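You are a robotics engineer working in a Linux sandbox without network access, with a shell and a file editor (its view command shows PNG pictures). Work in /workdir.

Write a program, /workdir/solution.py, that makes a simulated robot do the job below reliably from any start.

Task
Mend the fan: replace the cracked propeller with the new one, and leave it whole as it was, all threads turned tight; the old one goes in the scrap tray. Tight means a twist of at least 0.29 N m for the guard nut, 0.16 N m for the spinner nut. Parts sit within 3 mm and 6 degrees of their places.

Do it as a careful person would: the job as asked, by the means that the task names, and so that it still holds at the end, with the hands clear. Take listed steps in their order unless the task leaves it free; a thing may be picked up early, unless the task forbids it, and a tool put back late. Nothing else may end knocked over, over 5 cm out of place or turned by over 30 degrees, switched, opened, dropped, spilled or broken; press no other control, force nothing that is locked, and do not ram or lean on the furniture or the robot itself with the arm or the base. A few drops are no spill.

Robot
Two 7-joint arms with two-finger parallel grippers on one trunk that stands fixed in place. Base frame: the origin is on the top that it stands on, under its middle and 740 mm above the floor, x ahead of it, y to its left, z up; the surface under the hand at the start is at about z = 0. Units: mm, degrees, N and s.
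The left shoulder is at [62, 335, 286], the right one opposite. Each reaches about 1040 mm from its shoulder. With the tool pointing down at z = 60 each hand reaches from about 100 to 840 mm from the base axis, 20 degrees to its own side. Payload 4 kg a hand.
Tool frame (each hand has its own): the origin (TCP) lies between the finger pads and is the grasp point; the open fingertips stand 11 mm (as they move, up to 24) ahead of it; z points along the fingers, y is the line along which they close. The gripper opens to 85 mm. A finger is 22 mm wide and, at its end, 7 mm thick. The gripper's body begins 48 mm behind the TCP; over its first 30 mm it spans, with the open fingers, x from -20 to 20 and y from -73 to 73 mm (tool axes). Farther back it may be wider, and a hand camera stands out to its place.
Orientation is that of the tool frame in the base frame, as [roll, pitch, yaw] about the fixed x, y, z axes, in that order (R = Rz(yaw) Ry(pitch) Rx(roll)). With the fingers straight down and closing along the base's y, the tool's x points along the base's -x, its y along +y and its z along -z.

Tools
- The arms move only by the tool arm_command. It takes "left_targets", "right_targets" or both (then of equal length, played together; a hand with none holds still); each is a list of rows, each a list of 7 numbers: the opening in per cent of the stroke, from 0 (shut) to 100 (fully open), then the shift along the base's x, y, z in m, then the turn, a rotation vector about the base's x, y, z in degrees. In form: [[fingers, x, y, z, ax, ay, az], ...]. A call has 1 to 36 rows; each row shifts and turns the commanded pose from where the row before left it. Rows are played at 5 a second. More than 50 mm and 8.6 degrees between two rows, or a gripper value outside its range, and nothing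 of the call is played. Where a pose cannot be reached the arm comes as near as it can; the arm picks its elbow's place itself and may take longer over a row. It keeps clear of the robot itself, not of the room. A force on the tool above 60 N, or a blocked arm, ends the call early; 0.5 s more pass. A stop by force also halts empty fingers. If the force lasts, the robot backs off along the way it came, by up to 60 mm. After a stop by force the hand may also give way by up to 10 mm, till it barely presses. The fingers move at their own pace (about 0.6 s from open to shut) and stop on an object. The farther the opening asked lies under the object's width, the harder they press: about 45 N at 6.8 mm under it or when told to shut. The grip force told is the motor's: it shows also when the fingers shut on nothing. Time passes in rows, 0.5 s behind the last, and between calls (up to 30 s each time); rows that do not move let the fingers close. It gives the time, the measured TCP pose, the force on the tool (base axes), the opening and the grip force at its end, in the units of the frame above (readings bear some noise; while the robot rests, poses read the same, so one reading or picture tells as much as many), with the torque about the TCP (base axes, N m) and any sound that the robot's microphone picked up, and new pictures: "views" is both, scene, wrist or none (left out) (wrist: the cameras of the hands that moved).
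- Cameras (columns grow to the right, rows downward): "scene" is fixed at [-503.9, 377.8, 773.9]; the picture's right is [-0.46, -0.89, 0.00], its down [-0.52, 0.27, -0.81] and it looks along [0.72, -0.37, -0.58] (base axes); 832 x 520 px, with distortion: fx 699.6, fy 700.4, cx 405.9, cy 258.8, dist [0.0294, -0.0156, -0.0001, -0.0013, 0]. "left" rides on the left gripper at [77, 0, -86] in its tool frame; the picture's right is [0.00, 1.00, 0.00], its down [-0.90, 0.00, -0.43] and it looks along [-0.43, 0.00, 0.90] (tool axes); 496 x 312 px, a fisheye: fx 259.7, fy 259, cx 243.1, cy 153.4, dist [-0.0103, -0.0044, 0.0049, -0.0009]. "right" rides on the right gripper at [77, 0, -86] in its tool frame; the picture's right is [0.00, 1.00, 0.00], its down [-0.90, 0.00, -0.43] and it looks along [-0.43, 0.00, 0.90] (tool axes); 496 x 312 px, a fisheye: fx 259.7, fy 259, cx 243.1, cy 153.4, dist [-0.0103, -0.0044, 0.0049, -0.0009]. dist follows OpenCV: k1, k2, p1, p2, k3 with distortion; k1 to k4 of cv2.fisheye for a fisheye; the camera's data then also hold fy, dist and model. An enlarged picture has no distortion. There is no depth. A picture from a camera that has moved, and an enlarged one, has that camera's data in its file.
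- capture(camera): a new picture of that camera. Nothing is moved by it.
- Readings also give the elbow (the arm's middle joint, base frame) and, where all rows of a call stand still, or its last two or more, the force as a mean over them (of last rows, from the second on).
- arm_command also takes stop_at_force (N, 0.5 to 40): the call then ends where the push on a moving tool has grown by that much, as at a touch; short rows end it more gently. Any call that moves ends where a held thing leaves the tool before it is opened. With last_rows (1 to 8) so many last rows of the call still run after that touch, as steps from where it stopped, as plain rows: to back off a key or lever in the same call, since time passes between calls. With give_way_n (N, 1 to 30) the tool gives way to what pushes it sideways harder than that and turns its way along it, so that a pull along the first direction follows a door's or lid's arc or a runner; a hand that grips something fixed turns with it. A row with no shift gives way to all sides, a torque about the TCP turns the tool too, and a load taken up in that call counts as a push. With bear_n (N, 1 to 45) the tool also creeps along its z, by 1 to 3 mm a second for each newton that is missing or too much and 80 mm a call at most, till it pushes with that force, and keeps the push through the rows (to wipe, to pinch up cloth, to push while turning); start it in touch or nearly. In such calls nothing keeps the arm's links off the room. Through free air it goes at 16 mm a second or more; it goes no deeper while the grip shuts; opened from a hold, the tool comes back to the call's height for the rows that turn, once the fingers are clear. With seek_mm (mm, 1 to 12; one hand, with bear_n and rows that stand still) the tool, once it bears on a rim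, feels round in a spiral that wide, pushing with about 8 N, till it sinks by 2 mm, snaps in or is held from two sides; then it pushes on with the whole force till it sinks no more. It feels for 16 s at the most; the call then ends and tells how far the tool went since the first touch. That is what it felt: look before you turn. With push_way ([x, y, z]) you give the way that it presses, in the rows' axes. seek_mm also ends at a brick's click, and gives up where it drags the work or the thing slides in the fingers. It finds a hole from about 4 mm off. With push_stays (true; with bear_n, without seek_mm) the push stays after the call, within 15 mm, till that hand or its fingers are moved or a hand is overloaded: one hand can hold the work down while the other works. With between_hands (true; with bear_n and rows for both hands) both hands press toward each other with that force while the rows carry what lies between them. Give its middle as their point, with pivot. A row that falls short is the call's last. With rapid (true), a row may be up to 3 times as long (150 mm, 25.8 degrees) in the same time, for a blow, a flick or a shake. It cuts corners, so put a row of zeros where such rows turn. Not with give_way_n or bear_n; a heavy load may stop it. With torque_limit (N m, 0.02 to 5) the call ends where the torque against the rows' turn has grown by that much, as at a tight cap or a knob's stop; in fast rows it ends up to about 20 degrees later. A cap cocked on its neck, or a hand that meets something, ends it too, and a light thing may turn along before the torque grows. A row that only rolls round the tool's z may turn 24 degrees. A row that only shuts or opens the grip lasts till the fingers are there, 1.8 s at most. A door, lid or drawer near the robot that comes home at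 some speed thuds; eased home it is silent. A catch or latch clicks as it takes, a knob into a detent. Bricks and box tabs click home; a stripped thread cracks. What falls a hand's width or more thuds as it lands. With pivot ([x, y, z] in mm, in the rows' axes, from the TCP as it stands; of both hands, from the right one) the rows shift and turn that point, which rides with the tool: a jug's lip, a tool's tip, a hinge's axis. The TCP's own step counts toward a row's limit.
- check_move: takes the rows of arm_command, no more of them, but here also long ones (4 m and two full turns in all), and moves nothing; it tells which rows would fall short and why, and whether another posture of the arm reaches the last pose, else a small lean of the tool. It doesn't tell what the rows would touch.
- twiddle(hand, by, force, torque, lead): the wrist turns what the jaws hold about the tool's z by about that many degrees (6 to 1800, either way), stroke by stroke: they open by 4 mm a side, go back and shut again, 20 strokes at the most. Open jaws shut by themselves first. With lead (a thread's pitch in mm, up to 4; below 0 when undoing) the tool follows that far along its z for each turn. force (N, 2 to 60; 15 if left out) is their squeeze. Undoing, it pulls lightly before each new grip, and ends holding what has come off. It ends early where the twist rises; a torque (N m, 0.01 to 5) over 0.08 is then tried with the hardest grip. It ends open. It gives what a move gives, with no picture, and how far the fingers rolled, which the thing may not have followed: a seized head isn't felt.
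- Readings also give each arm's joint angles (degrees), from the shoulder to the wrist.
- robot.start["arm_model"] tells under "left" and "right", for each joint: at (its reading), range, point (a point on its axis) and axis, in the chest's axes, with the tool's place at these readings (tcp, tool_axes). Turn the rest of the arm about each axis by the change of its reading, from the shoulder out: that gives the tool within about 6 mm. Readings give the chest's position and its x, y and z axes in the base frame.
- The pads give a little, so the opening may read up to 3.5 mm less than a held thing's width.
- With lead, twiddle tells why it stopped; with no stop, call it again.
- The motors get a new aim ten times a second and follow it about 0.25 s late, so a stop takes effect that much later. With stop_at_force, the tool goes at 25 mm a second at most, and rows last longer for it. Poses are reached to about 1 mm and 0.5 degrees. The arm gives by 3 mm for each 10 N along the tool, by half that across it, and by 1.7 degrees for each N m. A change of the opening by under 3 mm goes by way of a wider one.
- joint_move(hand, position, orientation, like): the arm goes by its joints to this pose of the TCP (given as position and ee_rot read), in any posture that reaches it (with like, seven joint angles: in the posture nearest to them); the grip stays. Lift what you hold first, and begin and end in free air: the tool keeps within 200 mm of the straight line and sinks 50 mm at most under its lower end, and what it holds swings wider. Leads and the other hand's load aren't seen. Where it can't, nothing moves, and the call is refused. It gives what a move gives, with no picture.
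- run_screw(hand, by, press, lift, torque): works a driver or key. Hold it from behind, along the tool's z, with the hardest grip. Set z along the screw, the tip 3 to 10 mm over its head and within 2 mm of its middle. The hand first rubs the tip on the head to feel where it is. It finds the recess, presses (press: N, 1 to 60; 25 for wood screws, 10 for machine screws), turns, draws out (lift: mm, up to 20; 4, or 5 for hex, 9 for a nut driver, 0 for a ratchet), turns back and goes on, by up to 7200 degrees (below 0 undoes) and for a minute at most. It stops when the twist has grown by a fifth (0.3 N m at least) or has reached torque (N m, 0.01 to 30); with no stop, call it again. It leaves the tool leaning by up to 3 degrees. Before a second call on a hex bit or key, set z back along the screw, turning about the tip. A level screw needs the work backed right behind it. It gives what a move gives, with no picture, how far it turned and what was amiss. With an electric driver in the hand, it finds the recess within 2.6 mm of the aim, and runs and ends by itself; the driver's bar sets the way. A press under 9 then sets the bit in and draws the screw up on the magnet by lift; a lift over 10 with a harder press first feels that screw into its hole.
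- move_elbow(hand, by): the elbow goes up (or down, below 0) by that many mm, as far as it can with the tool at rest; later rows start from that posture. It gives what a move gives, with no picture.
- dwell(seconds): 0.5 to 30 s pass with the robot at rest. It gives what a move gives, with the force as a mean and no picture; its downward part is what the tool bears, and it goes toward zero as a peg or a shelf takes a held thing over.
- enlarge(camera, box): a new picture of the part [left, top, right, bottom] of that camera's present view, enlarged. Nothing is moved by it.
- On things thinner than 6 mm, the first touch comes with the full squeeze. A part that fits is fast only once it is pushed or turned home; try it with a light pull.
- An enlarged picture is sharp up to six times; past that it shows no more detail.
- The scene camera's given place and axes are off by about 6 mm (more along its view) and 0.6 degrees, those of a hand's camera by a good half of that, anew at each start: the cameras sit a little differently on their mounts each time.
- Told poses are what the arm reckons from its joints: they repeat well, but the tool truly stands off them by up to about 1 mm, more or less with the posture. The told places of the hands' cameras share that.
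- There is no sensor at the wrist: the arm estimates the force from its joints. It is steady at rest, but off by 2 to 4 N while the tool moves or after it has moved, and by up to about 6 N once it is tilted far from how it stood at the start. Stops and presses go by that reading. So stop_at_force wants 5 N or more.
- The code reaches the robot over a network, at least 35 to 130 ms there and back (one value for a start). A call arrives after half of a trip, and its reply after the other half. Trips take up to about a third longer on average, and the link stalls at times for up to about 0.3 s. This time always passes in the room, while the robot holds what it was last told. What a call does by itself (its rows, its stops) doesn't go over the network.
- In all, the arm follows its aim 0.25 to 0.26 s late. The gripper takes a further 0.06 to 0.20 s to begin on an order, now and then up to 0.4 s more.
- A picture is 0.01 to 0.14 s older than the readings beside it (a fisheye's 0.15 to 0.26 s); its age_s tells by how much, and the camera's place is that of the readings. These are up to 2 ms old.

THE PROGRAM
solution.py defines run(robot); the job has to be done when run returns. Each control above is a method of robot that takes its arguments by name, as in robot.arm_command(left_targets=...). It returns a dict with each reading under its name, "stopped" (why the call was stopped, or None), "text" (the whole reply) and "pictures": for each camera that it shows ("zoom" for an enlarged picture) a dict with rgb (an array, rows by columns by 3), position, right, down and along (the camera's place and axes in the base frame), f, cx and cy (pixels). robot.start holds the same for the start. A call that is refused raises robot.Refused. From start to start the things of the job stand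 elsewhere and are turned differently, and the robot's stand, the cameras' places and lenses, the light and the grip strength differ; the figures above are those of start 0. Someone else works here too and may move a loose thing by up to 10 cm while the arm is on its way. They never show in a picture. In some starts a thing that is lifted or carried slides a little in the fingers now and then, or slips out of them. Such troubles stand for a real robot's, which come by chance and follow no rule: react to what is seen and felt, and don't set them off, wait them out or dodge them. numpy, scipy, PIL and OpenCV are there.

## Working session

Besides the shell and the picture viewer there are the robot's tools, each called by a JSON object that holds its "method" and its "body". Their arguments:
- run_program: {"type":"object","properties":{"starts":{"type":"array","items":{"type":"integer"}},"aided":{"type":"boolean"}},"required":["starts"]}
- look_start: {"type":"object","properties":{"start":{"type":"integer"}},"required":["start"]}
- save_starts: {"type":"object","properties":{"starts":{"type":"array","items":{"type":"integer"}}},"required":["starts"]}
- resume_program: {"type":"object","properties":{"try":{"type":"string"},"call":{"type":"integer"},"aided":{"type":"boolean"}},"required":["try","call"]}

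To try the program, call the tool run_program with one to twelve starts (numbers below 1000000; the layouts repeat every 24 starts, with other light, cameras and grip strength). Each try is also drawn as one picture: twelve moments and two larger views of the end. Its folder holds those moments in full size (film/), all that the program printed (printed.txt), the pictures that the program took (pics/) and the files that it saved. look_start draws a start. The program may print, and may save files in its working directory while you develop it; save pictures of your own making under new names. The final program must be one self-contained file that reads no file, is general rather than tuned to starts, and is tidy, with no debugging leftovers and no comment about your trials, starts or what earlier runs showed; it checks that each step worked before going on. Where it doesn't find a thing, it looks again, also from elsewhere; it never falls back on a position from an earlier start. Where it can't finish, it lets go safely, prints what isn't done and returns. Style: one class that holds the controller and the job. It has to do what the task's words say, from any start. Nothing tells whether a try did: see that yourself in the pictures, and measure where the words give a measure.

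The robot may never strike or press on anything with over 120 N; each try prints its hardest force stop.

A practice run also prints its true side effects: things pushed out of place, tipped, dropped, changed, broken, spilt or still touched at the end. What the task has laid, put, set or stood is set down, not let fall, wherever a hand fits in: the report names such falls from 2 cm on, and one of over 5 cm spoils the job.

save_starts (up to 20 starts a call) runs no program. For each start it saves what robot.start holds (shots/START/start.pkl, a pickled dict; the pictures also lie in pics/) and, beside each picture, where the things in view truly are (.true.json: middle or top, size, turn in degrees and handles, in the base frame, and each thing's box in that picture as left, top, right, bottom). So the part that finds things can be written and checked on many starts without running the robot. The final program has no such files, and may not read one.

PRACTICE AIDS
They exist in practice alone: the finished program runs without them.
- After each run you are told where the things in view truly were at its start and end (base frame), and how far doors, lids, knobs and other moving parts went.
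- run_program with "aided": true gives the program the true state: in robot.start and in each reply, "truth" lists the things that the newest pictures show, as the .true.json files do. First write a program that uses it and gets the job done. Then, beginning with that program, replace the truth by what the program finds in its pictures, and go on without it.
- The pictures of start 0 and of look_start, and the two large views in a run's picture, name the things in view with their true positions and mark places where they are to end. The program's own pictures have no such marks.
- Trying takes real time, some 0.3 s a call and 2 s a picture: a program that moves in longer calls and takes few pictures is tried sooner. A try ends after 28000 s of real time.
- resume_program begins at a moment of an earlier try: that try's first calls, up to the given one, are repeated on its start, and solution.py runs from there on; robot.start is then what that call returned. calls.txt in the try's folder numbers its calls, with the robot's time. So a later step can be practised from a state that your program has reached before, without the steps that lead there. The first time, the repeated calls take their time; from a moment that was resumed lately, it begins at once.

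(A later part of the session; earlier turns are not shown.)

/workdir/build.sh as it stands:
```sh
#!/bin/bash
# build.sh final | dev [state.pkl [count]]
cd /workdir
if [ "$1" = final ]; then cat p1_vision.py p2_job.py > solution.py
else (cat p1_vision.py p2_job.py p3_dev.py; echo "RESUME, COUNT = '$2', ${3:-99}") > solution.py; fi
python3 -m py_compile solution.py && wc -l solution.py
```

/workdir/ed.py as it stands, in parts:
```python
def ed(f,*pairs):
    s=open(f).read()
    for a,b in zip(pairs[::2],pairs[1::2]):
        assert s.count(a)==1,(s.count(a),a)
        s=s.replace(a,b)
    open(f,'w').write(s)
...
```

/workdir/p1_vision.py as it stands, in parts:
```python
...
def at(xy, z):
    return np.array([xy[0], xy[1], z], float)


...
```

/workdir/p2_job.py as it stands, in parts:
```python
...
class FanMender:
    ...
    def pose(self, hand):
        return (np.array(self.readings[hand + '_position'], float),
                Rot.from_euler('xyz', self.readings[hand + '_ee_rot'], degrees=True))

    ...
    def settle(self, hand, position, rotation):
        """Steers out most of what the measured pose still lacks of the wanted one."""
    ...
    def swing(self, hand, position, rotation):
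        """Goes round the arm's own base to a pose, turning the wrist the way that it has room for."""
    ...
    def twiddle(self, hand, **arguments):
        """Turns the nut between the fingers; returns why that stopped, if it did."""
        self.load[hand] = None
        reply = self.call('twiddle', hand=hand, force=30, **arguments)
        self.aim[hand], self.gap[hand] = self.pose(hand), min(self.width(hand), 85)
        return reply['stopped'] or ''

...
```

```bash
cd /workdir && sed -n 421,900p p2_job.py
```

```text
                self.where[name] = xy
                self.reach_for(hand, name, at(xy, 0), rotation, tilt)
                self.lift(hand, 20)
                return hand
            self.where[name] = self.search(name)
        raise RuntimeError(f'the {name} cannot be made out')

    def find_closely(self, hand, name, xy):
        """Axis of the upright part that stands under the hand, or None."""
        part = PARTS[name]
        for _ in range(3):
            pic = self.look(hand, at(xy, part.top), 45)
            if name.endswith('propeller'):
                axis = nearest(find_bores(pic, xy, 30, part.top, COLOURS[name]), xy, 30)
            else:
                axis = nearest([place for place, _ in self.sightings(pic, name, xy, 25)], xy, 25)
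            if axis is None or norm(axis - xy) < 5:
                return axis
            self.move(hand, self.aim[hand][0] + at(axis - xy, 0))
            xy = axis
        return None

    def put_down(self, hand, xy=None, level=0):
        """Sets the load down at a place, or else on a free patch of the table."""
        load = self.load[hand]
        for _ in range(TRIES):
            spot = self.free_spot(hand, load.name)[1] if xy is None else xy
            rotation = self.stance(hand, at(spot, level), load.foot, load.tilt)[1]
            if rotation is None:
                break
            position = at(spot, level) - rotation.apply(load.foot)
            self.fly(hand, position + 45 * UP, rotation)
            self.move(hand, self.aim[hand][0] + at(position - self.pose(hand)[0], 0))
            if self.lower(hand, position[2] - (0 if load.width == SHANK_WIDTH else 2)) < 12:
                self.where[load.name] = spot
                self.turn[load.name] = heading(rotation.apply((1, 0, 0))) + load.turn
                self.let_go(hand)
                return
            self.bare &= ~self.near(spot, PARTS[kind(load.name)].radius + 30)
            if xy is not None:
                break
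        raise RuntimeError(f'the {load.name} could not be set down')

    def fit(self, hand, foot, rotation, play, force=6):
        """Lowers the load into its seat, feeling for the way in if it lands on a rim."""
        load = self.load[hand]
        part = PARTS[kind(load.name)]
        position = foot - rotation.apply(load.foot)
        above = position + (part.entry + 8) * UP
        self.fly(hand, above + 15 * UP, rotation)
        for _ in range(3):
            self.move(hand, above)
            self.settle(hand, above, rotation)
            short = self.lower(hand, position[2] - 3, force) - 3
            if short > play:
                self.follow(hand, [self.aim[hand]] * 2, bear_n=force + 4, seek_mm=6)
                short = self.lower(hand, position[2] - 3, force) - 3
            if short < play:
                return
        raise RuntimeError(f'the {load.name} does not go into its place')

    # The pins

    def pin_stance(self, hand, name):
        """Place of a pin in the fan and the tool's rotation there: the fingers shut along the rim."""
        bearing = self.lugs[self.main] + 90 * int(name[-1])
        bearing += wrap(self.lugs[hand] - bearing, 90)
        xy = self.holes.get((hand, name), self.axis[hand] + PIN_CIRCLE * unit(bearing))
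        rotation = self.stance(hand, at(xy, 117), BITE, yaws=(bearing, bearing + 180))[1]
        if rotation is None:
            raise RuntimeError(f'the {hand} hand cannot reach the hole of {name}')
        return xy, rotation

    def head_under(self, hand, xy):
        pic = self.look(hand, at(xy, PIN_TOP), 25)
        return nearest(find_round(pic, xy, 8, PIN_RADIUS, PIN_TOP, 'orange'), xy, 8)

    def meeting_poses(self, by_head):
        """Poses of the hands that hold a pin by its head and by its shank, square to each other."""
        side = SIDE[by_head]
        along, across = np.array([0, -side, -1]) / np.sqrt(2), np.array([0, side, -1]) / np.sqrt(2)
        offset = at(self.axis[OTHER[by_head]] - self.axis[by_head], 0)
        return ((MEETING - 42 * along, frame((1, 0, 0), along)),
                (MEETING + offset - 17 * across, frame(-along, across)))

    def draw_near(self, hand, position, rotation):
        """Brings the second hand of a hand-over to just before its pose."""
        self.rise(hand)
        self.swing(hand, position - rotation.apply((0, 0, 70)), rotation)

    def pull_pin(self, name):
        """Pulls a pin; the other hand takes it by the shank and lays it on the table."""
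        hand, helper = self.main, OTHER[self.main]
        if name in self.where:
            return
        xy, rotation = self.pin_stance(hand, name)
        self.gap[hand] = PARTS['pin'].gap
        self.fly(hand, at(xy, 170), rotation)
        xy = self.head_under(hand, xy)
        if xy is None:
            raise RuntimeError(f'{name} is not in sight')
        self.reach_for(hand, name, at(xy, PARTS['pin'].seat), rotation)
        self.holes[hand, name] = self.foot(hand)[:2]
        self.lift(hand, 25)
        mine, theirs = self.meeting_poses(hand)
        self.fly(hand, *mine)
        self.settle(hand, *mine)
        self.gap[helper] = 26
        self.draw_near(helper, *theirs)
        self.move(helper, theirs[0] - theirs[1].apply((0, 0, 20)))
        self.settle(helper, theirs[0] - theirs[1].apply((0, 0, 20)), theirs[1])
        self.move(helper, self.aim[helper][0] + theirs[1].apply((0, 0, 20)), step=10)
        self.close_on(helper, name, theirs[0] + theirs[1].apply(LYING_PIN), SHANK_WIDTH)
        self.let_go(hand)
        self.put_down(helper)

    def pick_up_pin(self, hand, name):
        """Takes a lying pin by the shank, with its head towards the camera."""
        for _ in range(2 * TRIES):
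            tip, head = self.where[name], self.turn.get(name)
            rotation = self.stance(hand, at(tip, 0), LYING_PIN, yaws=None if head is None else [head])[1]
            if rotation is None:
                raise RuntimeError(f'the {hand} hand cannot reach {name}')
            self.gap[hand] = PARTS['pin'].gap
            above = at(tip, 45) - rotation.apply(LYING_PIN)
            if norm(above - self.aim[hand][0]) < 50:
                self.swing(hand, above, rotation)
            else:
                self.fly(hand, above, rotation)
            found = self.sightings(self.look(hand, at(tip, 8), 50), name, tip, 45)
            if not found:
                self.where[name], self.turn[name] = self.search(name), None
                continue
            self.where[name], self.turn[name] = found[0]
            if head is not None and norm(found[0][0] - tip) < 6 and abs(wrap(found[0][1] - head)) < 10:
                break
        else:
            raise RuntimeError(f'{name} cannot be made out')
        tip, rotation = at(self.where[name], 0), down(self.turn[name])
        position = tip - rotation.apply(LYING_PIN)
        self.move(hand, position + 22 * UP, rotation)
        self.settle(hand, position + 22 * UP, rotation)
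        self.lower(hand, position[2])
        self.settle(hand, position, rotation)
        self.close_on(hand, name, tip, SHANK_WIDTH)
        self.lift(hand, 15)

    def push_pin(self, name):
        """One hand fetches a pin; the other takes it by the head and snaps it into its hole."""
        hand, helper = self.main, OTHER[self.main]
        (position, rotation), theirs = self.meeting_poses(hand)
        self.pick_up_pin(helper, name)
        self.fly(helper, *theirs)
        self.settle(helper, *theirs)
        self.gap[hand] = PARTS['pin'].gap
        self.draw_near(hand, position, rotation)
        head, rays = position + rotation.apply((0, 0, 19)), []
        for aside in (-25, 25):
            self.move(hand, position + rotation.apply((0, aside, -30)))
            rays.append(sight_head(self.look(hand, head, 28), head))
        self.check_load(helper)
        if None in rays or norm(crossing(rays) - head) > 10:
            raise RuntimeError(f'{name} does not show in the fingers')
        position = crossing(rays) - rotation.apply((0, 0, 19))
        self.move(hand, position - rotation.apply((0, 0, 20)))
        self.settle(hand, position - rotation.apply((0, 0, 20)), rotation)
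        self.move(hand, self.aim[hand][0] + rotation.apply((0, 0, 20)), step=10)
        self.close_on(hand, name, position + rotation.apply((0, 0, 40)), PARTS['pin'].width)
        self.let_go(helper)
        xy, rotation = self.pin_stance(hand, name)
        self.heard = ''
        self.fit(hand, at(xy, PARTS['pin'].seat), rotation, 2, force=16)
        del self.where[name]
        self.let_go(hand)
        head = self.head_under(hand, xy)
        if head is None or norm(head - xy) > 2:
            raise RuntimeError(f'{name} is not home')

    # The parts on the fan's axis

    def take_hold(self, name, hand, tilt=0):
        """Grips a part that sits on the fan's axis."""
        part = PARTS[name]
        foot = at(self.axis[hand], part.seat)
        rotation = self.stance(hand, foot + part.bite * UP, BITE, tilt)[1]
        self.gap[hand] = part.gap
        self.fly(hand, at(foot, max(part.seat + part.top, 140) + 35) - rotation.apply(BITE), rotation)
        self.reach_for(hand, name, foot, rotation, tilt)
        return rotation

    def take_off_dome(self):
        if 'dome' not in self.where:
            hand = max(HANDS, key=lambda hand: self.free_spot(hand, 'dome')[0])
            rotation = self.take_hold('dome', hand)
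            self.load[hand].turn = self.lugs[hand] - heading(rotation.apply((1, 0, 0)))
            self.lift(hand, 30)
            self.put_down(hand)

    def twiddle(self, hand, **arguments):
        """Turns the nut between the fingers; returns why that stopped, if it did."""
        self.load[hand] = None
        reply = self.call('twiddle', hand=hand, force=30, **arguments)
        self.aim[hand], self.gap[hand] = self.pose(hand), min(self.width(hand), 85)
        return reply['stopped'] or ''

    def unscrew_spinner_nut(self):
        hand, name = self.main, 'spinner nut'
        if name in self.where:
            return
        rotation = self.take_hold(name, hand)
        load = self.load[hand]
        for _ in range(12):
            if 'come off' in self.twiddle(hand, by=-720, lead=-1.0):
                self.gap[hand], self.load[hand] = 0, load
                self.lift(hand, 15)
                self.put_down(hand)
                return
            position = at(self.axis[hand], self.pose(hand)[0][2])
            self.swing(hand, position, rotation)
            self.settle(hand, position, rotation)
        raise RuntimeError('the spinner nut does not come off')

    def take_off_washer(self):
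        if 'washer' not in self.where:
            self.take_hold('washer', self.main)
            self.lift(self.main, 25)
            self.put_down(self.main)

    def scrap_propeller(self):
        name, part = 'old propeller', PARTS['old propeller']
        self.where['tray'] = self.search('tray')
        hand, tilt = self.choose(name, [at(self.fan, part.seat), at(self.where['tray'], 4)])
        self.take_hold(name, hand, tilt)
        self.lift(hand, 50)
        self.put_down(hand, self.where['tray'], 4)

    def tighten(self, hand, name, torque, lead, turns):
        """Turns a nut on till its twist reaches the torque."""
        rotation = self.aim[hand][1]
        for _ in range(turns):
            if 'torque asked' in self.twiddle(hand, by=360, lead=lead, torque=torque):
                return self.pose(hand)[0][2]
            position = at(self.axis[hand], self.pose(hand)[0][2])
            self.swing(hand, position, rotation)
            self.settle(hand, position, rotation)
        raise RuntimeError(f'the {name} does not come tight')

    def tighten_guard_nut(self):
        self.take_hold('guard nut', self.main)
        self.tighten(self.main, 'guard nut', GUARD_TORQUE, 1.5, 8)
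        self.move(self.main, at(self.axis[self.main], 175), step=15)

    def slide_on(self, name, play):
        """Puts a part from the table on the shaft; returns the hand, which still holds it."""
        hand = self.pick_up(name)
        load, foot = self.load[hand], at(self.axis[hand], PARTS[name].seat)
        self.fit(hand, foot, self.stance(hand, foot, load.foot, load.tilt)[1], play)
        del self.where[name]
        return hand

    def fit_propeller(self):
        self.let_go(self.slide_on('new propeller', 6))

    def fit_washer(self):
        self.let_go(self.slide_on('washer', 5))

    def screw_on_spinner_nut(self):
        hand = self.slide_on('spinner nut', 8.5)
        self.tighten(hand, 'spinner nut', SPINNER_TORQUE, 1.0, 12)
        self.move(hand, at(self.axis[hand], 190), step=15)

    def fit_dome(self):
        hand = self.pick_up('dome')
        load, (position, rotation) = self.load[hand], self.pose(hand)
        foot = position + rotation.apply(load.foot)
        lugs = find_lugs(self.look(hand), foot[:2], foot[2] + 4)
        if lugs is None:
            raise RuntimeError('the lugs of the dome do not show')
        lugs = self.turn['dome'] + wrap(lugs - self.turn['dome'], 90)
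        yaw = heading(rotation.apply((1, 0, 0))) + self.lugs[hand] - lugs
        foot = at(self.axis[hand], PARTS['dome'].seat)
        self.fit(hand, foot, self.stance(hand, foot, load.foot, load.tilt, yaw + np.arange(0, 360, 90))[1], 2.5)
        del self.where['dome']
        self.let_go(hand)

    # The job

    def steps(self):
        pins = [f'pin {number}' for number in (1, 2, 3, 4)]
        return [('find the fan', self.survey),
                *((f'gauge the {hand} hand', partial(self.gauge, hand)) for hand in HANDS),
                ('find the tray and the new propeller', self.find_loose_things),
                *((f'pull {pin}', partial(self.pull_pin, pin)) for pin in pins),
                ('lift the dome off', self.take_off_dome),
                ('unscrew the spinner nut', self.unscrew_spinner_nut),
                ('take the washer off', self.take_off_washer),
                ('put the cracked propeller in the tray', self.scrap_propeller),
                ('tighten the guard nut', self.tighten_guard_nut),
                ('fit the new propeller', self.fit_propeller),
                ('fit the washer', self.fit_washer),
                ('screw the spinner nut on', self.screw_on_spinner_nut),
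                ('fit the dome', self.fit_dome),
                *((f'push {pin} in', partial(self.push_pin, pin)) for pin in pins)]

    def attempt(self, title, step):
        for _ in range(TRIES):
            try:
                step()
                return True
            except (RuntimeError, self.robot.Refused) as setback:
                print(f'{title}: {setback}')
                self.empty_hands()
        return False

    def empty_hands(self):
        for hand in HANDS:
            if self.load[hand]:
                self.put_down(hand)

    def run(self):
        steps = self.steps()
        while steps and self.attempt(*steps[0]):
            steps.pop(0)
        for hand in HANDS:
            self.rest(hand)
        print('Not done: ' + '; '.join(title for title, _ in steps) if steps else 'The fan is mended.')


def run(robot):
    FanMender(robot).run()
```

```bash
cd /workdir && cat p1_vision.py
```

```text
"""Mends the cabin fan: swaps its cracked propeller for the new one and rebuilds it."""
from collections import namedtuple
from functools import partial
from types import SimpleNamespace

import cv2
import numpy as np
from scipy.ndimage import gaussian_filter1d, maximum_filter
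from scipy.optimize import least_squares
from scipy.spatial.transform import Rotation as Rot

# Lengths are in mm and angles in degrees. A profile lists (radius, height) of a round part.
KNOB_RADIUS, KNOB_TOP = 21.0, 167.5
PIN_RADIUS, PIN_TOP = 7.9, 123.0
PIN_CIRCLE = 101.8
BORE_RADIUS = 3.5
TRAY_SIDE = 192.0
FINGER_ROW = 186


def wrap(angle, period=360):
    return (angle + period / 2) % period - period / 2


def heading(v):
    return float(np.degrees(np.arctan2(v[1], v[0])))


def unit(angle):
    return np.array([np.cos(np.radians(angle)), np.sin(np.radians(angle))])


def norm(v):
    return float(np.linalg.norm(v))


def at(xy, z):
    return np.array([xy[0], xy[1], z], float)


def down(yaw, tilt=0.0):
    """Fingers down with the camera side towards yaw; tilt swings the fingers to that side."""
    return Rot.from_euler('ZXY', [yaw, 180, tilt], degrees=True)


def frame(x, z):
    return Rot.from_matrix(np.column_stack([x, np.cross(z, x), z]))


def project(pic, points):
    """Pixels of base-frame points in a picture; points out of its field land far outside."""
    q = np.asarray(points, float) - pic['position']
    x, y, z = q @ pic['right'], q @ pic['down'], q @ pic['along']
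    r = np.hypot(x, y) + 1e-9
    angle = np.arctan2(r, z)
    k = pic.get('dist')
    if pic.get('model') == 'fisheye':
        gain = angle * (1 + sum(c * angle ** (2 * i + 2) for i, c in enumerate(k))) / r
    else:
        gain = 1 / np.maximum(z, 1e-6)
        if k is not None and len(k):
            gain = gain * (1 + k[0] * (r * gain) ** 2 + k[1] * (r * gain) ** 4)
    uv = np.stack([pic['f'] * gain * x + pic['cx'], pic.get('fy', pic['f']) * gain * y + pic['cy']], -1)
    return np.where((angle < (1.1 if pic.get('model') == 'fisheye' else 0.8))[..., None], uv, -1e4)


def white_balance(rgb):
    """Gains that turn a picture's pale parts grey."""
    pixels = rgb.reshape(-1, 3).astype(np.float32)
    top = pixels.max(1)
    pale = pixels[(top > 90) & (top < 250) & (np.ptp(pixels, axis=1) < 0.25 * top)]
    grey = np.median(pale / pale.mean(1, keepdims=True), axis=0) if len(pale) > 500 else np.ones(3)
    return (1 / grey).astype(np.float32)


def sample(pic, xy, z):
    """Colours that a picture shows at a grid of points on the level z, and which of them it shows."""
    uv = project(pic, np.dstack([xy, np.full(xy.shape[:2], z)])).astype(np.float32)
    rows, columns = pic['rgb'].shape[:2]
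    seen = (uv[..., 0] > 1) & (uv[..., 0] < columns - 2) & (uv[..., 1] > 1) & (uv[..., 1] < rows - 2)
    rgb = cv2.remap(pic['rgb'].astype(np.float32), uv[..., 0], uv[..., 1], cv2.INTER_LINEAR)
    return rgb * pic['gains'] * seen[..., None], seen


def grid(centre, half, step):
    offsets = np.arange(-half, half + step / 2, step)
    return np.stack(np.meshgrid(centre[0] + offsets, centre[1] + offsets), -1)


def plan_view(pic, centre, half, z, step):
    """The picture laid on the level z: the cells' colours, and their x and y."""
    xy = grid(centre, half, step)
    return sample(pic, xy, z)[0], xy


def coloured(rgb, colour):
    """Mask of a colour: orange (knob, pins), lemon (new propeller), ochre (old one), red or pale."""
    r, g, b = rgb[..., 0], rgb[..., 1], rgb[..., 2]
    if colour == 'red':
        return (r - np.maximum(g, b) > 0.3 * r + 6) & (g - b < 0.3 * (r - b))
    if colour == 'pale':
        return (np.ptp(rgb, axis=-1) < 0.16 * rgb.max(-1)) & (g > 70)
    hue = 60 * (g - b) / np.maximum(r - b, 1) - 5 * (r > 235)  # glare makes all of them yellower
    low, high, purity = {'orange': (28, 50.5, 0.4), 'lemon': (47, 68, 0.5), 'ochre': (34, 60, 0.33)}[colour]
    return (hue > low) & (hue < high) & (r - b > purity * r + 6)


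def warmth(rgb):
    return rgb[..., 0] - rgb[..., 2]


def blobs(mask, xy, least):
    """The patches of a mask that cover at least so many mm2, as arrays of their cells' x and y."""
    step = xy[0, 1, 0] - xy[0, 0, 0]
    count, labels, stats, _ = cv2.connectedComponentsWithStats(mask.astype(np.uint8))
    return [xy[labels == i] for i in range(1, count) if stats[i, cv2.CC_STAT_AREA] * step ** 2 >= least]


def opened(mask, cells):
    kernel = cv2.getStructuringElement(cv2.MORPH_ELLIPSE, (cells, cells))
    return cv2.morphologyEx(mask.astype(np.uint8), cv2.MORPH_OPEN, kernel) > 0


def ring_mean(image, step, inner, outer, weight=None):
    """For each cell, the image's mean over a ring round it, if wanted weighted by the bearing."""
    x, y = np.moveaxis(grid((0, 0), step * np.ceil(outer / step), step), -1, 0)
    ring = (np.hypot(x, y) >= inner) & (np.hypot(x, y) <= outer)
    kernel = ring / ring.sum() * (weight(np.arctan2(y, x)) if weight else 1)
    return cv2.filter2D(image.astype(np.float32), -1, kernel.astype(np.float32), borderType=cv2.BORDER_CONSTANT)


def peaks(score, xy, least, apart):
    """Places where a score is the highest for so many cells round, the best first."""
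    top = (score >= least) & (score == maximum_filter(score, 2 * apart + 1))
    return xy[top][np.argsort(-score[top])][:12]


def fit_circle(points):
    """Middle, radius and median miss of the circle through 2-D points, ignoring stray ones."""
    mean, keep = points.mean(0), np.ones(len(points), bool)
    p = points - mean
    for _ in range(5):
        a, b, c = np.linalg.lstsq(np.column_stack([2 * p[keep], np.ones(keep.sum())]),
                                  (p[keep] ** 2).sum(1), rcond=None)[0]
        radius = np.sqrt(max(c + a * a + b * b, 0))
        miss = abs(np.linalg.norm(p - (a, b), axis=1) - radius)
        keep = miss <= 2.5 * np.median(miss)
    return mean + (a, b), radius, np.median(miss)


def trace_rim(pic, middle, radius, z, bearings, shade):
    """Middle of the circle of about that radius along which shade falls off outwards, or None."""
    for play in (0.4, 0.2):
        radii = radius * np.linspace(1 - play, 1 + play, int(200 * play))
        xy = middle + unit(bearings).T[:, None] * radii[:, None]
        rgb, seen = sample(pic, xy, z)
        edge = gaussian_filter1d(shade(rgb), 3, axis=1, order=1, mode='nearest').argmin(1)
        middle, size, miss = fit_circle(xy[np.arange(len(xy)), edge])
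    return middle if seen.all() and abs(size / radius - 1) < 0.17 and miss < 0.035 * radius else None


def nearest(places, near, reach):
    places = [place for place in places if place is not None and norm(place - near) <= reach]
    return min(places, key=lambda place: norm(place - near), default=None)


def find_round(pic, near, reach, radius, z, colour):
    """Axes of the upright round parts of a colour that have their top edge on the level z.

    Only the half of the outline away from the camera is traced: the rest is the part's side.
    """
    step = radius / 8
    rgb, xy = plan_view(pic, near, reach + 2 * radius, z, step)
    strength = warmth(rgb) * coloured(rgb, colour)
    score = ring_mean(strength, step, 0, radius) - ring_mean(strength, step, 1.4 * radius, 1.9 * radius)
    score /= ring_mean(rgb[..., 0], step, 0, radius) + 40
    found = []
    for guess in peaks(score, xy, 0.35, 12):
        away = heading(guess - pic['position'][:2])
        found.append(trace_rim(pic, guess, radius, z, away + np.arange(-100, 101, 4), warmth))
    return [axis for axis in found if axis is not None and norm(axis - near) <= reach]


def find_knob(pic, near, reach, z=KNOB_TOP):
    return nearest(find_round(pic, near, reach, KNOB_RADIUS, z, 'orange'), near, reach)


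def find_pins(pic, axis):
    """The pin heads that stand round the fan's axis, whole quarter turns apart."""
    heads = [head for head in find_round(pic, axis, PIN_CIRCLE + 13, PIN_RADIUS, PIN_TOP, 'orange')
             if norm(head - axis) > PIN_CIRCLE - 13]
    return max(([head for head in heads if abs(wrap(heading(head - axis) - heading(first - axis), 90)) < 8]
                for first in heads), key=len, default=[])


def find_bores(pic, near, reach, z, colour):
    """Middles of the dark bores in plain tops of a colour on the level z, the clearest first."""
    step = 0.5
    rgb, xy = plan_view(pic, near, reach + 10, z, step)
    light = np.log(rgb.mean(2) + 10)
    top = ring_mean(light, step, 5, 9)
    unrest = np.sqrt(np.maximum(ring_mean(light ** 2, step, 5, 9) - top ** 2, 0))
    score = top - ring_mean(light, step, 0, BORE_RADIUS) - 2 * unrest
    score *= ring_mean(coloured(rgb, colour), step, 5, 9) > 0.85

    def darkness(rgb):
        light = np.log(rgb.mean(2) + 10)
        return np.minimum(light[:, -1:] - light, 0.25)

    found = [trace_rim(pic, guess, BORE_RADIUS, z, np.arange(0, 360, 6), darkness)
             for guess in peaks(score, xy, 0.06, 20)]
    return [bore for bore in found if bore is not None and norm(bore - near) <= reach]


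def find_lying_pins(pic, near, reach, z):
    """Pins that lie on their sides with their axes on the level z: (tip, direction of the head)."""
    step = max(0.2, reach / 250)
    rgb, xy = plan_view(pic, near, reach + 30, z, step)
    found = []
    for patch in blobs(opened(coloured(rgb, 'orange'), 3), xy, 190):
        offsets = patch - patch.mean(0)
        far = np.linalg.norm(offsets, axis=1)
        way = unit(heading(offsets[far > far.max() - 2.5].mean(0)))
        along, across = offsets @ way, offsets @ (-way[1], way[0])
        shank = abs(along - along.max() + 5) < 2.5
        if 24 < np.ptp(along) < 36 and 13 < np.ptp(across) < 24 and shank.any() and np.ptp(across[shank]) < 9.5:
            tip = patch.mean(0) + way * along.max()
            if norm(tip - near) <= reach:
                found.append((tip, heading(-way)))
    return found


def sight_head(pic, near):
    """The ray (origin, direction) to the middle of the pin head that shows nearest a point, or None."""
    rgb = cv2.GaussianBlur(pic['rgb'] * pic['gains'], (0, 0), 1.5)
    pixels = np.dstack(np.indices(rgb.shape[:2])[::-1])
    scale = pic['f'] / ((near - pic['position']) @ pic['along'])
    mask = opened(coloured(rgb, 'orange'), 1 + 2 * int(6 * scale))
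    middles = [patch.mean(0) for patch in blobs(mask, pixels, 180 * scale ** 2) if len(patch) < 380 * scale ** 2]
    middle = nearest(middles, project(pic, near), 12 * scale)
    if middle is None:
        return None
    right, below = (middle - (pic['cx'], pic['cy'])) / pic['f']
    direction = pic['along'] + right * pic['right'] + below * pic['down']
    return pic['position'], direction / norm(direction)


def crossing(rays):
    """The point that lies nearest to all the rays."""
    across = [np.eye(3) - np.outer(direction, direction) for _, direction in rays]
    return np.linalg.solve(sum(across), sum(a @ origin for a, (origin, _) in zip(across, rays)))


def find_lugs(pic, axis, z):
    """Bearing, to a quarter turn, of the dome's four lugs on the level z, or None."""
    bearings = np.arange(0, 360, 0.5)
    xy = axis + unit(bearings).T[:, None] * np.linspace(PIN_CIRCLE - 1, PIN_CIRCLE + 5, 7)[:, None]
    rgb, seen = sample(pic, xy, z)
    light, seen = np.log(rgb.mean(2) + 10).mean(1), seen.all(1)
    contrast = (np.roll(light, 18) + np.roll(light, -18)) / 2 - light
    contrast *= seen & np.roll(seen, 18) & np.roll(seen, -18)
    score = gaussian_filter1d(contrast, 5, mode='wrap').reshape(4, -1).sum(0)
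    return bearings[score.argmax()] if score.max() > 1 else None


def quarter_turn(angles):
    """Mean of angles that repeat every 90 degrees."""
    return heading(sum(unit(4 * a) for a in angles)) / 4


def find_fan(pic):
    """Sightings of a guard's knob with pins round it: (number of pins, axis)."""
    return [(len(find_pins(pic, axis)), axis)
            for axis in find_round(pic, (200, 0), 700, KNOB_RADIUS, KNOB_TOP, 'orange')]


def corrected(pic, fault):
    """The picture with its camera shifted and turned by fault, given in the camera's own axes."""
    axes = np.column_stack([pic['right'], pic['down'], pic['along']])
    turned = axes @ Rot.from_rotvec(fault[3:], degrees=True).as_matrix()
    return {**pic, 'position': pic['position'] + axes @ fault[:3],
            'right': turned[:, 0], 'down': turned[:, 1], 'along': turned[:, 2]}


def calibrate(pics, near):
    """Fits a hand camera's fault and the fan's axis and pin angle to several views of the fan."""
    marks = []
    for pic in pics:
        knob = find_knob(pic, near, 30)
        if knob is not None:
            marks.append((pic, at(knob, KNOB_TOP), None))
            marks += [(pic, at(head, PIN_TOP), heading(head - knob)) for head in find_pins(pic, knob)]
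    angles = [angle for _, _, angle in marks if angle is not None]
    if len(angles) < 6 or len(marks) < len(angles) + 3:
        return None

    def misses(x):
        out = [x[:3] / 12, x[3:6] / 1.2]
        for pic, point, angle in marks:
            true = corrected(pic, x[:6])
            ray = sum(true[a] * ((point - pic['position']) @ pic[a]) for a in ('right', 'down', 'along'))
            hit = (true['position'] + ray * (point[2] - true['position'][2]) / ray[2])[:2]
            if angle is None:
                out.append(2 * (hit - x[6:8]))
            else:
                out.append(hit - x[6:8] - PIN_CIRCLE * unit(angle - wrap(angle - x[8], 90)))
        return np.concatenate(out)

    fit = least_squares(misses, [0] * 6 + [*near, quarter_turn(angles)], loss='soft_l1', f_scale=0.5)
    if np.median(abs(fit.fun)) > 0.8:
        return None
    return fit.x[:6], fit.x[6:8], fit.x[8]


def find_tray(pic, near, reach):
    """Sightings of the red scrap tray: (how whole it shows, middle)."""
    rgb, xy = plan_view(pic, near, reach + 150, 25, 3.0)
    sightings = []
    for patch in blobs(opened(coloured(rgb, 'red'), 3), xy, 9000):
        middle, sides, _ = cv2.minAreaRect(patch.astype(np.float32))
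        if max(sides) < 1.3 * TRAY_SIDE:
            sightings.append((1 - max(abs(side / TRAY_SIDE - 1) for side in sides), np.array(middle)))
    return sightings


def find_propellers(pic, near, reach, colour, foot=0.0):
    """Sightings of a propeller: (how well three even blades show, hub, direction of a blade)."""
    step = 2.0
    rgb, xy = plan_view(pic, near, reach + 100, foot + 13, step)
    mask = opened(coloured(rgb, colour), 3)
    cos = ring_mean(mask, step, 28, 70, lambda bearing: np.cos(3 * bearing))
    sin = ring_mean(mask, step, 28, 70, lambda bearing: np.sin(3 * bearing))
    score = np.hypot(cos, sin) / 0.3 * ring_mean(mask, step, 0, 14) - ring_mean(mask, step, 86, 100)
    i = np.unravel_index(score.argmax(), score.shape)
    return [(float(score[i]), xy[i], heading((cos[i], sin[i])) / 3)] if score[i] > 0.4 else []


def bare_table(pic, xy):
    """The cells that a hand camera's picture shows as one stretch of bare table under it."""
    light = cv2.GaussianBlur(np.log(pic['rgb'].mean(2, dtype=np.float32) + 8), (0, 0), 1.3)
    slope = np.hypot(cv2.Sobel(light, cv2.CV_32F, 1, 0), cv2.Sobel(light, cv2.CV_32F, 0, 1)) / 8
    plain = (slope < 0.018) & coloured(pic['rgb'] * pic['gains'], 'pale')
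    plain[FINGER_ROW:] = False
    bare = opened(sample({**pic, 'rgb': np.dstack([plain] * 3), 'gains': 1}, xy, 0)[0][..., 0] > 0.9, 9)
    labels = cv2.connectedComponents(bare.astype(np.uint8))[1]
    under = labels[bare & (np.linalg.norm(xy - pic['position'][:2], axis=2) < 220)]
    return labels == np.bincount(under).argmax() if len(under) else np.zeros_like(bare)
```

```bash
cd /workdir && ./lg.sh 016 'unscrew' 'take the washer' | cut -c1-330; cat lg.sh; ls runs
```

```text
===== unscrew the spinner nut {'tray': [302.0,-185.0],'new propeller': [62.0,-156.0],'pin 1': [310.0,490.0],'pin 2': [415.0,530.0],'pin 3': [215.0,550.0],'pin 4': [325.0,600.0],'dome': [325.0,-485.0]}
195 t=336.3 r rise>move  p [325.6,-485.6,324.5] r [179.9,0.1,-30.2] F [-1.9,-0.9,1.0] w 45.6 q [-26,0,4,103,0,77,0]  
196 t=340.9 r fly>swing  p [158.6,48.5,324.0] r [179.8,0.5,75.7] F [-1.2,-0.1,0.7] w 45.6 q [42,17,-45,89,12,80,-12]  
197 t=342.5 r fly>move  p [158.2,48.7,199.9] r [179.9,0.4,75.6] F [-1.1,0.1,0.8] w 45.6 q [45,24,-42,104,18,59,-18]  
198 t=343.4 r reach_for>move  p [158.4,48.4,178.5] r [179.9,0.4,75.6] F [-0.7,0.2,1.4] w 45.6 q [46,26,-40,107,20,55,-20]  
199 t=344.4 r settle>move  p [158.4,48.4,177.7] r [-179.8,-0.2,75.6] F [-1.1,-1.0,1.8] w 45.6 q [46,25,-41,107,20,54,-20]  
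200 t=345.4 r settle>move  p [158.7,48.4,177.8] r [179.7,-0.1,75.6] F [-1.2,-1.0,1.8] w 45.6 q [46,25,-40,107,20,55,-20]  
201 t=346.3 r settle>move  p [158.3,48.6,177.2] r [-179.8,-0.2,75.1] F [-1.8,-0.8,2.0] w 45.6 q [46,25,-40,107,20,54,-20]  
202 t=347.4 r settle>move  p [158.7,48.4,177.5] r [179.9,0.2,75.4] F [-1.7,-1.3,1.4] w 45.6 q [46,26,-40,107,20,55,-20]  
203 t=349.6 r lower>move {'saf': 6} p [158.7,48.9,152.0] r [179.9,0.2,75.4] F [-1.8,-1.3,1.1] w 45.6 q [48,28,-39,109,22,51,-22]  
204 t=350.5 r settle>move  p [158.8,48.5,152.8] r [179.9,0.2,75.4] F [-1.5,-1.2,0.8] w 45.6 q [48,28,-39,109,22,51,-22]  
205 t=351.5 r settle>move  p [158.7,48.5,152.7] r [179.9,0.2,75.4] F [-1.4,-1.2,0.9] w 45.6 q [48,28,-39,109,22,51,-22]  
206 t=352.9 r close_on>grip  p [159.3,48.5,152.8] r [-179.9,-0.5,75.1] F [0.4,-3.1,2.3] w 28.9 q [47,28,-39,110,22,50,-22]  
   load spinner nut [-0.47 -0.   27.8 ] foot [158.47  48.48 125.  ]
207 t=420.1 twiddle r unscrew_spinner_nut>twiddle {'force': 30,'by': -720,'lead': -1.0} p [160.2,48.8,155.4] r [178.9,0.3,-106.4] F [-1.4,-1.0,1.6] w 43.2 q [28,45,-75,109,48,66,132]  ['fingers rolled
208 t=425.4 r unscrew_spinner_nut>swing  p [157.9,48.9,155.5] r [-179.9,0.1,75.3] F [-2.0,-0.6,1.2] w 43.2 q [55,25,-27,109,15,50,-15]  
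209 t=426.4 r unscrew_spinner_nut>settle>move  p [159.1,48.6,155.3] r [-179.9,0.2,75.3] F [-2.1,-0.1,1.1] w 43.2 q [55,25,-27,109,15,50,-14]  
210 t=427.4 r unscrew_spinner_nut>settle>move  p [157.6,48.1,155.5] r [179.9,-0.4,75.3] F [-1.9,-0.7,1.3] w 43.2 q [55,25,-27,110,15,49,-15]  
211 t=428.3 r unscrew_spinner_nut>settle>move  p [159.1,48.5,155.3] r [-179.9,0.2,75.9] F [-0.2,-0.3,1.5] w 43.2 q [55,25,-28,109,15,50,-14]  
212 t=429.3 r unscrew_spinner_nut>settle>move  p [158.2,49.0,155.3] r [-179.9,0.1,75.3] F [0.0,-0.1,1.0] w 43.2 q [55,25,-27,109,15,50,-15]  
213 t=489.1 twiddle r unscrew_spinner_nut>twiddle {'force': 30,'by': -720,'lead': -1.0} p [159.9,49.0,160.1] r [179.8,0.7,-105.0] F [-0.7,-0.4,1.8] w 42.0 q [30,42,-72,109,46,64,135]  ['fingers rolled
214 t=494.4 r unscrew_spinner_nut>swing  p [157.9,48.8,160.3] r [-179.9,0.1,75.4] F [-0.8,-0.9,1.5] w 42.0 q [57,24,-24,109,12,50,-12]  
215 t=495.4 r unscrew_spinner_nut>settle>move  p [157.9,48.8,160.4] r [-179.9,0.1,75.5] F [-0.8,-0.7,1.5] w 42.0 q [57,24,-24,109,12,50,-12]  
216 t=496.4 r unscrew_spinner_nut>settle>move  p [158.6,48.1,159.3] r [180.0,-0.3,75.5] F [-1.2,-0.2,2.0] w 42.0 q [57,24,-24,110,13,49,-12]  
217 t=497.3 r unscrew_spinner_nut>settle>move  p [158.4,48.6,160.5] r [179.6,0.2,75.5] F [-1.2,0.7,1.9] w 42.0 q [58,24,-24,109,13,50,-13]  
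218 t=498.3 r unscrew_spinner_nut>settle>move  p [158.4,48.4,160.3] r [-179.9,0.1,75.5] F [-1.1,0.7,2.2] w 42.0 q [57,24,-24,109,12,50,-12]  
219 t=555.4 twiddle r unscrew_spinner_nut>twiddle {'force': 30,'by': -720,'lead': -1.0} p [160.4,49.1,168.0] r [179.2,0.1,-105.0] F [-0.7,-1.5,1.8] w 28.9 q [29,42,-73,107,44,65,137] STOP it has come 
220 t=556.9 r unscrew_spinner_nut>lift>move  p [160.6,49.3,183.8] r [179.2,0.1,-105.0] F [-0.2,0.1,0.1] w 28.9 q [28,41,-74,106,42,67,138]  
221 t=558.6 r rise>move  p [160.0,48.6,324.3] r [179.2,0.1,-105.0] F [-0.9,-1.4,0.2] w 28.9 q [24,32,-84,89,32,87,147]  
222 t=566.3 r fly>swing  p [496.5,-157.3,324.1] r [-180.0,0.2,-28.1] F [-1.5,-0.7,1.8] w 28.9 q [16,22,-8,75,3,82,-52]  
223 t=567.9 r fly>swing  p [521.2,-200.8,324.2] r [179.9,0.1,-59.3] F [-0.8,-0.1,2.3] w 28.9 q [16,23,0,74,0,83,-75]  
224 t=570.1 r fly>move  p [520.6,-200.8,73.1] r [180.0,0.1,-59.3] F [-0.9,-0.9,2.1] w 28.9 q [15,39,-1,98,1,43,-75]  
225 t=571.0 r unscrew_spinner_nut>put_down>move  p [519.7,-200.5,73.5] r [180.0,0.1,-59.2] F [-0.8,-1.0,2.2] w 28.9 q [15,39,-1,98,1,43,-75]  
226 t=574.1 r lower>move {'saf': 6} p [520.7,-200.4,31.9] r [179.9,0.2,-59.3] F [-1.3,-0.2,2.6] w 28.9 q [15,43,0,99,0,37,-75] TOUCH13 
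227 t=575.2 r lower>move {'saf': 6} p [520.9,-200.3,31.9] r [180.0,0.1,-59.3] F [-1.5,-0.6,2.8] w 28.9 q [15,43,0,99,0,37,-75] TOUCH3 
228 t=576.4 r lower>move {'saf': 6} p [520.9,-200.3,31.8] r [180.0,0.1,-59.3] F [-1.1,-0.2,2.1] w 28.9 q [15,43,0,99,0,37,-75] TOUCH3 
229 t=577.7 r let_go>grip  p [521.0,-200.3,31.8] r [180.0,0.1,-59.3] F [-1.0,0.1,1.5] w 46.0 q [15,43,0,99,0,37,-75]  
230 t=579.3 r let_go>move  p [521.4,-200.5,76.5] r [180.0,0.1,-59.3] F [-0.4,-0.1,1.9] w 46.0 q [15,39,0,98,0,44,-75]  
===== take the washer off {'tray': [302.0,-185.0],'new propeller': [62.0,-156.0],'pin 1': [310.0,490.0],'pin 2': [415.0,530.0],'pin 3': [215.0,550.0],'pin 4': [325.0,600.0],'dome': [325.0,-485.0],'spi
#!/bin/bash
# lg.sh run 'from' 'to' : compact log
sed -n "/$2/,/${3:-NOTHINGHERE}/p" runs/$1*/log.txt | sed -E 's/(logged|_run_code)>//g; s/arm_com //; s/STOP stopped in row ([0-9]+) \([a-z]+ hand\): the force on the tool changed by as much as was asked[^[]*/TOUCH\1 /; s/stop_at_force/saf/; s/, /,/g; s/[a-z_]+>[a-z_]+>([a-z_]+>[a-z_]+)/\1/' | if [ -z "$T" ]; then grep -v '^      \*'; else cat; fi | cut -c1-${W:-200}
003_start10
004_start0
005_start0
006_start0
007_start0
008_start0
009_start0
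010_start0
011_start0
012_start0
013_start0
014_start0
015_start27
015_start28
015_start30
015_start33
015_start34
015_start37
015_start40
015_start43
015_start45
015_start46
016_start0
017_start0
018_start0
019_start0
```

```bash
cd /workdir && grep '=====' runs/016_start0/log.txt runs/019_start0/log.txt; ./lg.sh 019 'screw the spinner' 'fit the dome' | cut -c1-330
```

```text
runs/016_start0/log.txt:===== find the fan {}
runs/016_start0/log.txt:===== gauge the left hand {}
runs/016_start0/log.txt:===== gauge the right hand {}
runs/016_start0/log.txt:===== find the tray and the new propeller {}
runs/016_start0/log.txt:===== pull pin 1 {'tray': [302.0, -185.0], 'new propeller': [62.0, -156.0]}
runs/016_start0/log.txt:===== pull pin 2 {'tray': [302.0, -185.0], 'new propeller': [62.0, -156.0], 'pin 1': [310.0, 490.0]}
runs/016_start0/log.txt:===== pull pin 3 {'tray': [302.0, -185.0], 'new propeller': [62.0, -156.0], 'pin 1': [310.0, 490.0], 'pin 2': [415.0, 530.0]}
runs/016_start0/log.txt:===== pull pin 4 {'tray': [302.0, -185.0], 'new propeller': [62.0, -156.0], 'pin 1': [310.0, 490.0], 'pin 2': [415.0, 530.0], 'pin 3': [215.0, 550.0]}
runs/016_start0/log.txt:===== lift the dome off {'tray': [302.0, -185.0], 'new propeller': [62.0, -156.0], 'pin 1': [310.0, 490.0], 'pin 2': [415.0, 530.0], 'pin 3': [215.0, 550.0], 'pin 4': [325.0, 600.0]}
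runs/016_start0/log.txt:===== unscrew the spinner nut {'tray': [302.0, -185.0], 'new propeller': [62.0, -156.0], 'pin 1': [310.0, 490.0], 'pin 2': [415.0, 530.0], 'pin 3': [215.0, 550.0], 'pin 4': [325.0, 600.0], 'dome': [325.0, -485.0]}
runs/016_start0/log.txt:===== take the washer off {'tray': [302.0, -185.0], 'new propeller': [62.0, -156.0], 'pin 1': [310.0, 490.0], 'pin 2': [415.0, 530.0], 'pin 3': [215.0, 550.0], 'pin 4': [325.0, 600.0], 'dome': [325.0, -485.0], 'spinner nut': [520.0, -200.0]}
runs/016_start0/log.txt:===== put the cracked propeller in the tray {'tray': [302.0, -185.0], 'new propeller': [62.0, -156.0], 'pin 1': [310.0, 490.0], 'pin 2': [415.0, 530.0], 'pin 3': [215.0, 550.0], 'pin 4': [325.0, 600.0], 'dome': [325.0, -485.0], 'spinner nut': [520.0, -200.0], 'washer': [530.0, -285.0]}
runs/016_start0/log.txt:===== tighten the guard nut {'tray': [298.0, -190.0], 'new propeller': [62.0, -156.0], 'pin 1': [310.0, 490.0], 'pin 2': [415.0, 530.0], 'pin 3': [215.0, 550.0], 'pin 4': [325.0, 600.0], 'dome': [325.0, -485.0], 'spinner nut': [520.0, -200.0], 'washer': [530.0, -285.0], 'old propeller': [298.0, -190.0]}
runs/016_start0/log.txt:===== fit the new propeller {'tray': [298.0, -190.0], 'new propeller': [62.0, -156.0], 'pin 1': [310.0, 490.0], 'pin 2': [415.0, 530.0], 'pin 3': [215.0, 550.0], 'pin 4': [325.0, 600.0], 'dome': [325.0, -485.0], 'spinner nut': [520.0, -200.0], 'washer': [530.0, -285.0], 'old propeller': [298.0, -190.0]}
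runs/016_start0/log.txt:===== fit the washer {'tray': [298.0, -190.0], 'pin 1': [310.0, 490.0], 'pin 2': [415.0, 530.0], 'pin 3': [215.0, 550.0], 'pin 4': [325.0, 600.0], 'dome': [325.0, -485.0], 'spinner nut': [520.0, -200.0], 'washer': [530.0, -285.0], 'old propeller': [298.0, -190.0]}
runs/016_start0/log.txt:===== screw the spinner nut on {'tray': [298.0, -190.0], 'pin 1': [310.0, 490.0], 'pin 2': [415.0, 530.0], 'pin 3': [215.0, 550.0], 'pin 4': [325.0, 600.0], 'dome': [325.0, -485.0], 'spinner nut': [520.0, -200.0], 'old propeller': [298.0, -190.0]}
runs/019_start0/log.txt:===== screw the spinner nut on wall 92047 t 762.8
runs/019_start0/log.txt:===== fit the dome wall 92285 t 970.9
runs/019_start0/log.txt:===== push pin 1 in wall 92321 t 1002.5
runs/019_start0/log.txt:===== push pin 2 in wall 92393 t 1060.0
runs/019_start0/log.txt:===== push pin 3 in wall 92472 t 1115.2
runs/019_start0/log.txt:===== push pin 4 in wall 92564 t 1173.3
===== screw the spinner nut on wall 92047 t 762.8
339 t=764.4 r rise>move  p [158.8,47.0,322.8] r [180.0,0.0,75.1] F [-2.1,-0.6,0.9] w 46.4 q [47,14,-36,90,9,78,-9]  
340 t=768.6 r fly>swing  p [520.1,-200.7,322.7] r [179.9,0.3,-59.1] F [-0.8,-0.8,1.0] w 46.4 q [18,23,3,74,-2,83,-73]  
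341 t=770.5 r fly>move  p [520.2,-200.3,88.5] r [179.9,0.2,-59.0] F [-0.6,-1.0,0.8] w 46.4 q [18,38,3,97,-3,45,-72]  
342 enlarge right look>look pic 19
343 t=771.6 r reach_for>move  p [519.0,-200.5,52.3] r [179.9,0.2,-59.0] F [-2.0,-0.6,0.8] w 46.4 q [17,41,2,99,-2,40,-73]  
344 t=773.4 r lower>move {'saf': 6} p [519.7,-200.9,27.8] r [179.9,0.2,-59.0] F [-2.2,-1.0,1.4] w 46.4 q [17,44,2,100,-2,37,-72]  
345 t=774.3 r settle>move  p [519.6,-200.1,27.6] r [-179.9,0.0,-59.4] F [-1.7,-0.9,0.3] w 46.4 q [17,44,2,100,-2,36,-73]  
346 t=775.7 r close_on>grip  p [519.6,-200.2,27.6] r [-179.9,-0.1,-59.4] F [-1.6,-1.2,1.0] w 28.3 q [17,44,2,100,-2,36,-73]  
   load spinner nut [-0.02  0.   27.6 ] foot [ 519.55 -200.27    0.  ]
347 t=777.5 r lift>move  p [519.5,-199.8,47.1] r [-179.9,-0.1,-59.4] F [-1.7,-1.1,0.2] w 28.3 q [17,42,2,100,-2,39,-73]  
348 t=779.6 r rise>move  p [519.2,-199.7,324.1] r [-179.8,-0.1,-59.3] F [-0.8,-0.7,1.2] w 28.3 q [18,23,4,74,-2,83,-74]  
349 t=783.8 r fly>swing  p [158.4,48.6,323.4] r [-179.9,0.1,75.3] F [-1.1,-0.9,0.8] w 28.3 q [49,14,-34,90,8,79,-8]  
350 t=785.4 r fly>move  p [158.8,47.9,186.4] r [180.0,0.0,75.4] F [-1.5,-1.5,1.3] w 28.3 q [50,23,-33,106,15,55,-15]  
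351 t=786.3 r fit>move  p [158.0,48.5,170.6] r [180.0,0.0,75.4] F [-1.0,-0.7,0.5] w 28.3 q [51,24,-32,108,16,52,-16]  
352 t=787.3 r settle>move  p [158.9,48.0,172.0] r [180.0,0.0,75.4] F [-1.3,-1.0,0.2] w 28.3 q [51,24,-33,108,16,53,-16]  
353 t=788.8 r lower>move {'saf': 6} p [159.5,48.2,158.9] r [180.0,0.0,75.3] F [-1.0,-1.0,2.0] w 28.3 q [52,25,-32,109,17,50,-17] TOUCH5 
354 t=789.8 r lower>move {'saf': 6} p [159.5,48.2,158.9] r [180.0,0.0,75.3] F [-0.7,-0.9,1.7] w 28.3 q [52,25,-32,109,17,50,-17] TOUCH2 
355 t=813.3 twiddle r screw_on_spinner_nut>tighten>twiddle {'force': 30,'by': 360,'lead': 1.0,'torque': 0.23} p [159.6,48.7,158.0] r [179.9,-0.3,-104.7] F [-1.8,-1.4,1.6] w 42.0 q [95,23,26,110,-13,50
356 t=818.6 r screw_on_spinner_nut>tighten>swing  p [159.7,48.7,157.8] r [179.7,0.1,75.7] F [-1.7,-1.4,0.8] w 42.0 q [61,23,-19,109,10,49,-10]  
357 t=819.6 r settle>move  p [158.8,49.3,157.9] r [-179.8,0.0,75.1] F [-1.8,-1.4,1.4] w 42.0 q [61,23,-19,109,10,49,-10]  
358 t=843.1 twiddle r screw_on_spinner_nut>tighten>twiddle {'force': 30,'by': 360,'lead': 1.0,'torque': 0.23} p [159.3,48.9,157.4] r [-179.8,0.2,-104.7] F [-1.7,-0.6,0.5] w 42.0 q [95,23,26,111,-13,49
359 t=848.5 r screw_on_spinner_nut>tighten>swing  p [158.7,48.8,157.7] r [179.8,0.0,75.7] F [-2.2,-2.0,0.3] w 42.0 q [61,23,-19,109,10,49,-10]  
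360 t=872.0 twiddle r screw_on_spinner_nut>tighten>twiddle {'force': 30,'by': 360,'lead': 1.0,'torque': 0.23} p [159.5,49.1,156.8] r [179.9,-0.4,-104.7] F [-1.2,-1.2,1.0] w 42.0 q [95,23,26,110,-13,50
361 t=877.4 r screw_on_spinner_nut>tighten>swing  p [160.1,49.3,156.6] r [179.9,0.3,75.6] F [-1.1,-0.6,1.5] w 42.0 q [61,24,-19,109,10,49,-10]  
362 t=878.4 r settle>move  p [158.4,48.7,156.2] r [179.9,0.3,75.5] F [-1.1,-0.9,2.2] w 42.0 q [61,24,-19,109,10,49,-10]  
363 t=901.9 twiddle r screw_on_spinner_nut>tighten>twiddle {'force': 30,'by': 360,'lead': 1.0,'torque': 0.23} p [159.5,49.0,155.8] r [-179.9,0.2,-104.5] F [-1.6,-0.6,1.9] w 42.0 q [95,23,26,111,-13,49
364 t=907.2 r screw_on_spinner_nut>tighten>swing  p [159.7,49.0,155.8] r [179.7,0.2,75.3] F [-0.8,-0.9,1.3] w 42.0 q [61,24,-19,109,11,49,-10]  
365 t=908.2 r settle>move  p [158.5,49.1,155.4] r [179.9,-0.2,75.3] F [-0.9,-0.6,1.8] w 42.0 q [61,24,-20,110,10,48,-10]  
366 t=931.7 twiddle r screw_on_spinner_nut>tighten>twiddle {'force': 30,'by': 360,'lead': 1.0,'torque': 0.23} p [159.3,49.5,154.9] r [-179.8,0.0,-104.5] F [-2.3,-0.6,0.6] w 42.0 q [95,23,27,111,-14,49
367 t=937.1 r screw_on_spinner_nut>tighten>swing  p [159.5,49.7,154.9] r [179.8,0.1,75.2] F [-1.5,-0.2,1.9] w 42.0 q [61,24,-19,109,10,49,-10]  
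368 t=938.1 r settle>move  p [158.3,49.2,154.5] r [179.8,0.1,75.2] F [-1.0,-0.6,2.2] w 42.0 q [61,24,-19,109,10,49,-11]  
369 t=969.5 twiddle r screw_on_spinner_nut>tighten>twiddle {'force': 30,'by': 360,'lead': 1.0,'torque': 0.23} p [159.1,49.4,154.3] r [179.8,-0.3,-41.6] F [-1.5,-0.4,1.0] w 42.4 q [87,23,16,110,-8,49,-
370 t=970.9 r screw_on_spinner_nut>move  p [158.5,48.1,190.0] r [179.8,-0.3,-41.6] F [-1.3,-1.1,0.8] w 42.4 q [88,19,17,107,-6,55,-110]  
===== fit the dome wall 92285 t 970.9
```

```bash
cd /workdir && for d in runs/015*; do echo $d $(stat -c '%y' $d/* | sort | sed -n '1p;$p' | cut -c12-19); done; ls runs/019_start0 | head -50; cat ed.py
```

```text
runs/015_start27 00:00:00 14:05:30
runs/015_start28 00:00:00 14:05:28
runs/015_start30 00:00:00 14:05:27
runs/015_start33 00:00:00 14:05:52
runs/015_start34 00:00:00 14:05:48
runs/015_start37 00:00:00 14:06:05
runs/015_start40 00:00:00 14:05:46
runs/015_start43 00:00:00 14:05:27
runs/015_start45 00:00:00 14:05:51
runs/015_start46 00:00:00 14:06:07
calls.txt
film
film.png
log.txt
look019.pkl
look019.png
look020.pkl
look020.png
look021.pkl
look021.png
look022.pkl
look022.png
look023.pkl
look023.png
look024.pkl
look024.png
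look025.pkl
look025.png
look026.pkl
look026.png
look027.pkl
look027.png
look028.pkl
look028.png
look029.pkl
look029.png
look030.pkl
look030.png
look031.pkl
look031.png
look032.pkl
look032.png
look033.pkl
look033.png
look034.pkl
look034.png
look035.pkl
look035.png
look036.pkl
look036.png
look037.pkl
look037.png
pics
printed.txt
solution.py
state0338.pkl
state0370.pkl
state0389.pkl
state0423.pkl
state0457.pkl
def ed(f,*pairs):
    s=open(f).read()
    for a,b in zip(pairs[::2],pairs[1::2]):
        assert s.count(a)==1,(s.count(a),a)
        s=s.replace(a,b)
    open(f,'w').write(s)
def between(f,a,b,new):
    s=open(f).read();i=s.index(a);j=s.index(b,i+1)
    open(f,'w').write(s[:i]+new+s[j:])
```

```bash
cd /workdir && python3 - <<'E'
from ed import *
ed('p2_job.py','''        for _ in range(12):
            if 'come off' in self.twiddle(hand, by=-720, lead=-1.0):''','''        height = self.pose(hand)[0][2]
        for turns in range(2, 20, 2):
            if 'come off' in self.twiddle(hand, by=-720, lead=-1.0):''',
'''            position = at(self.axis[hand], self.pose(hand)[0][2])
            self.swing(hand, position, rotation)
            self.settle(hand, position, rotation)
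        raise RuntimeError('the spinner nut does not come off')''','''            position = at(self.axis[hand], height + min(turns, 5) - 1)
            self.swing(hand, position, rotation)
            self.settle(hand, position, rotation)
        raise RuntimeError('the spinner nut does not come off')''')
E
./build.sh dev
```

```text
1165 solution.py
```

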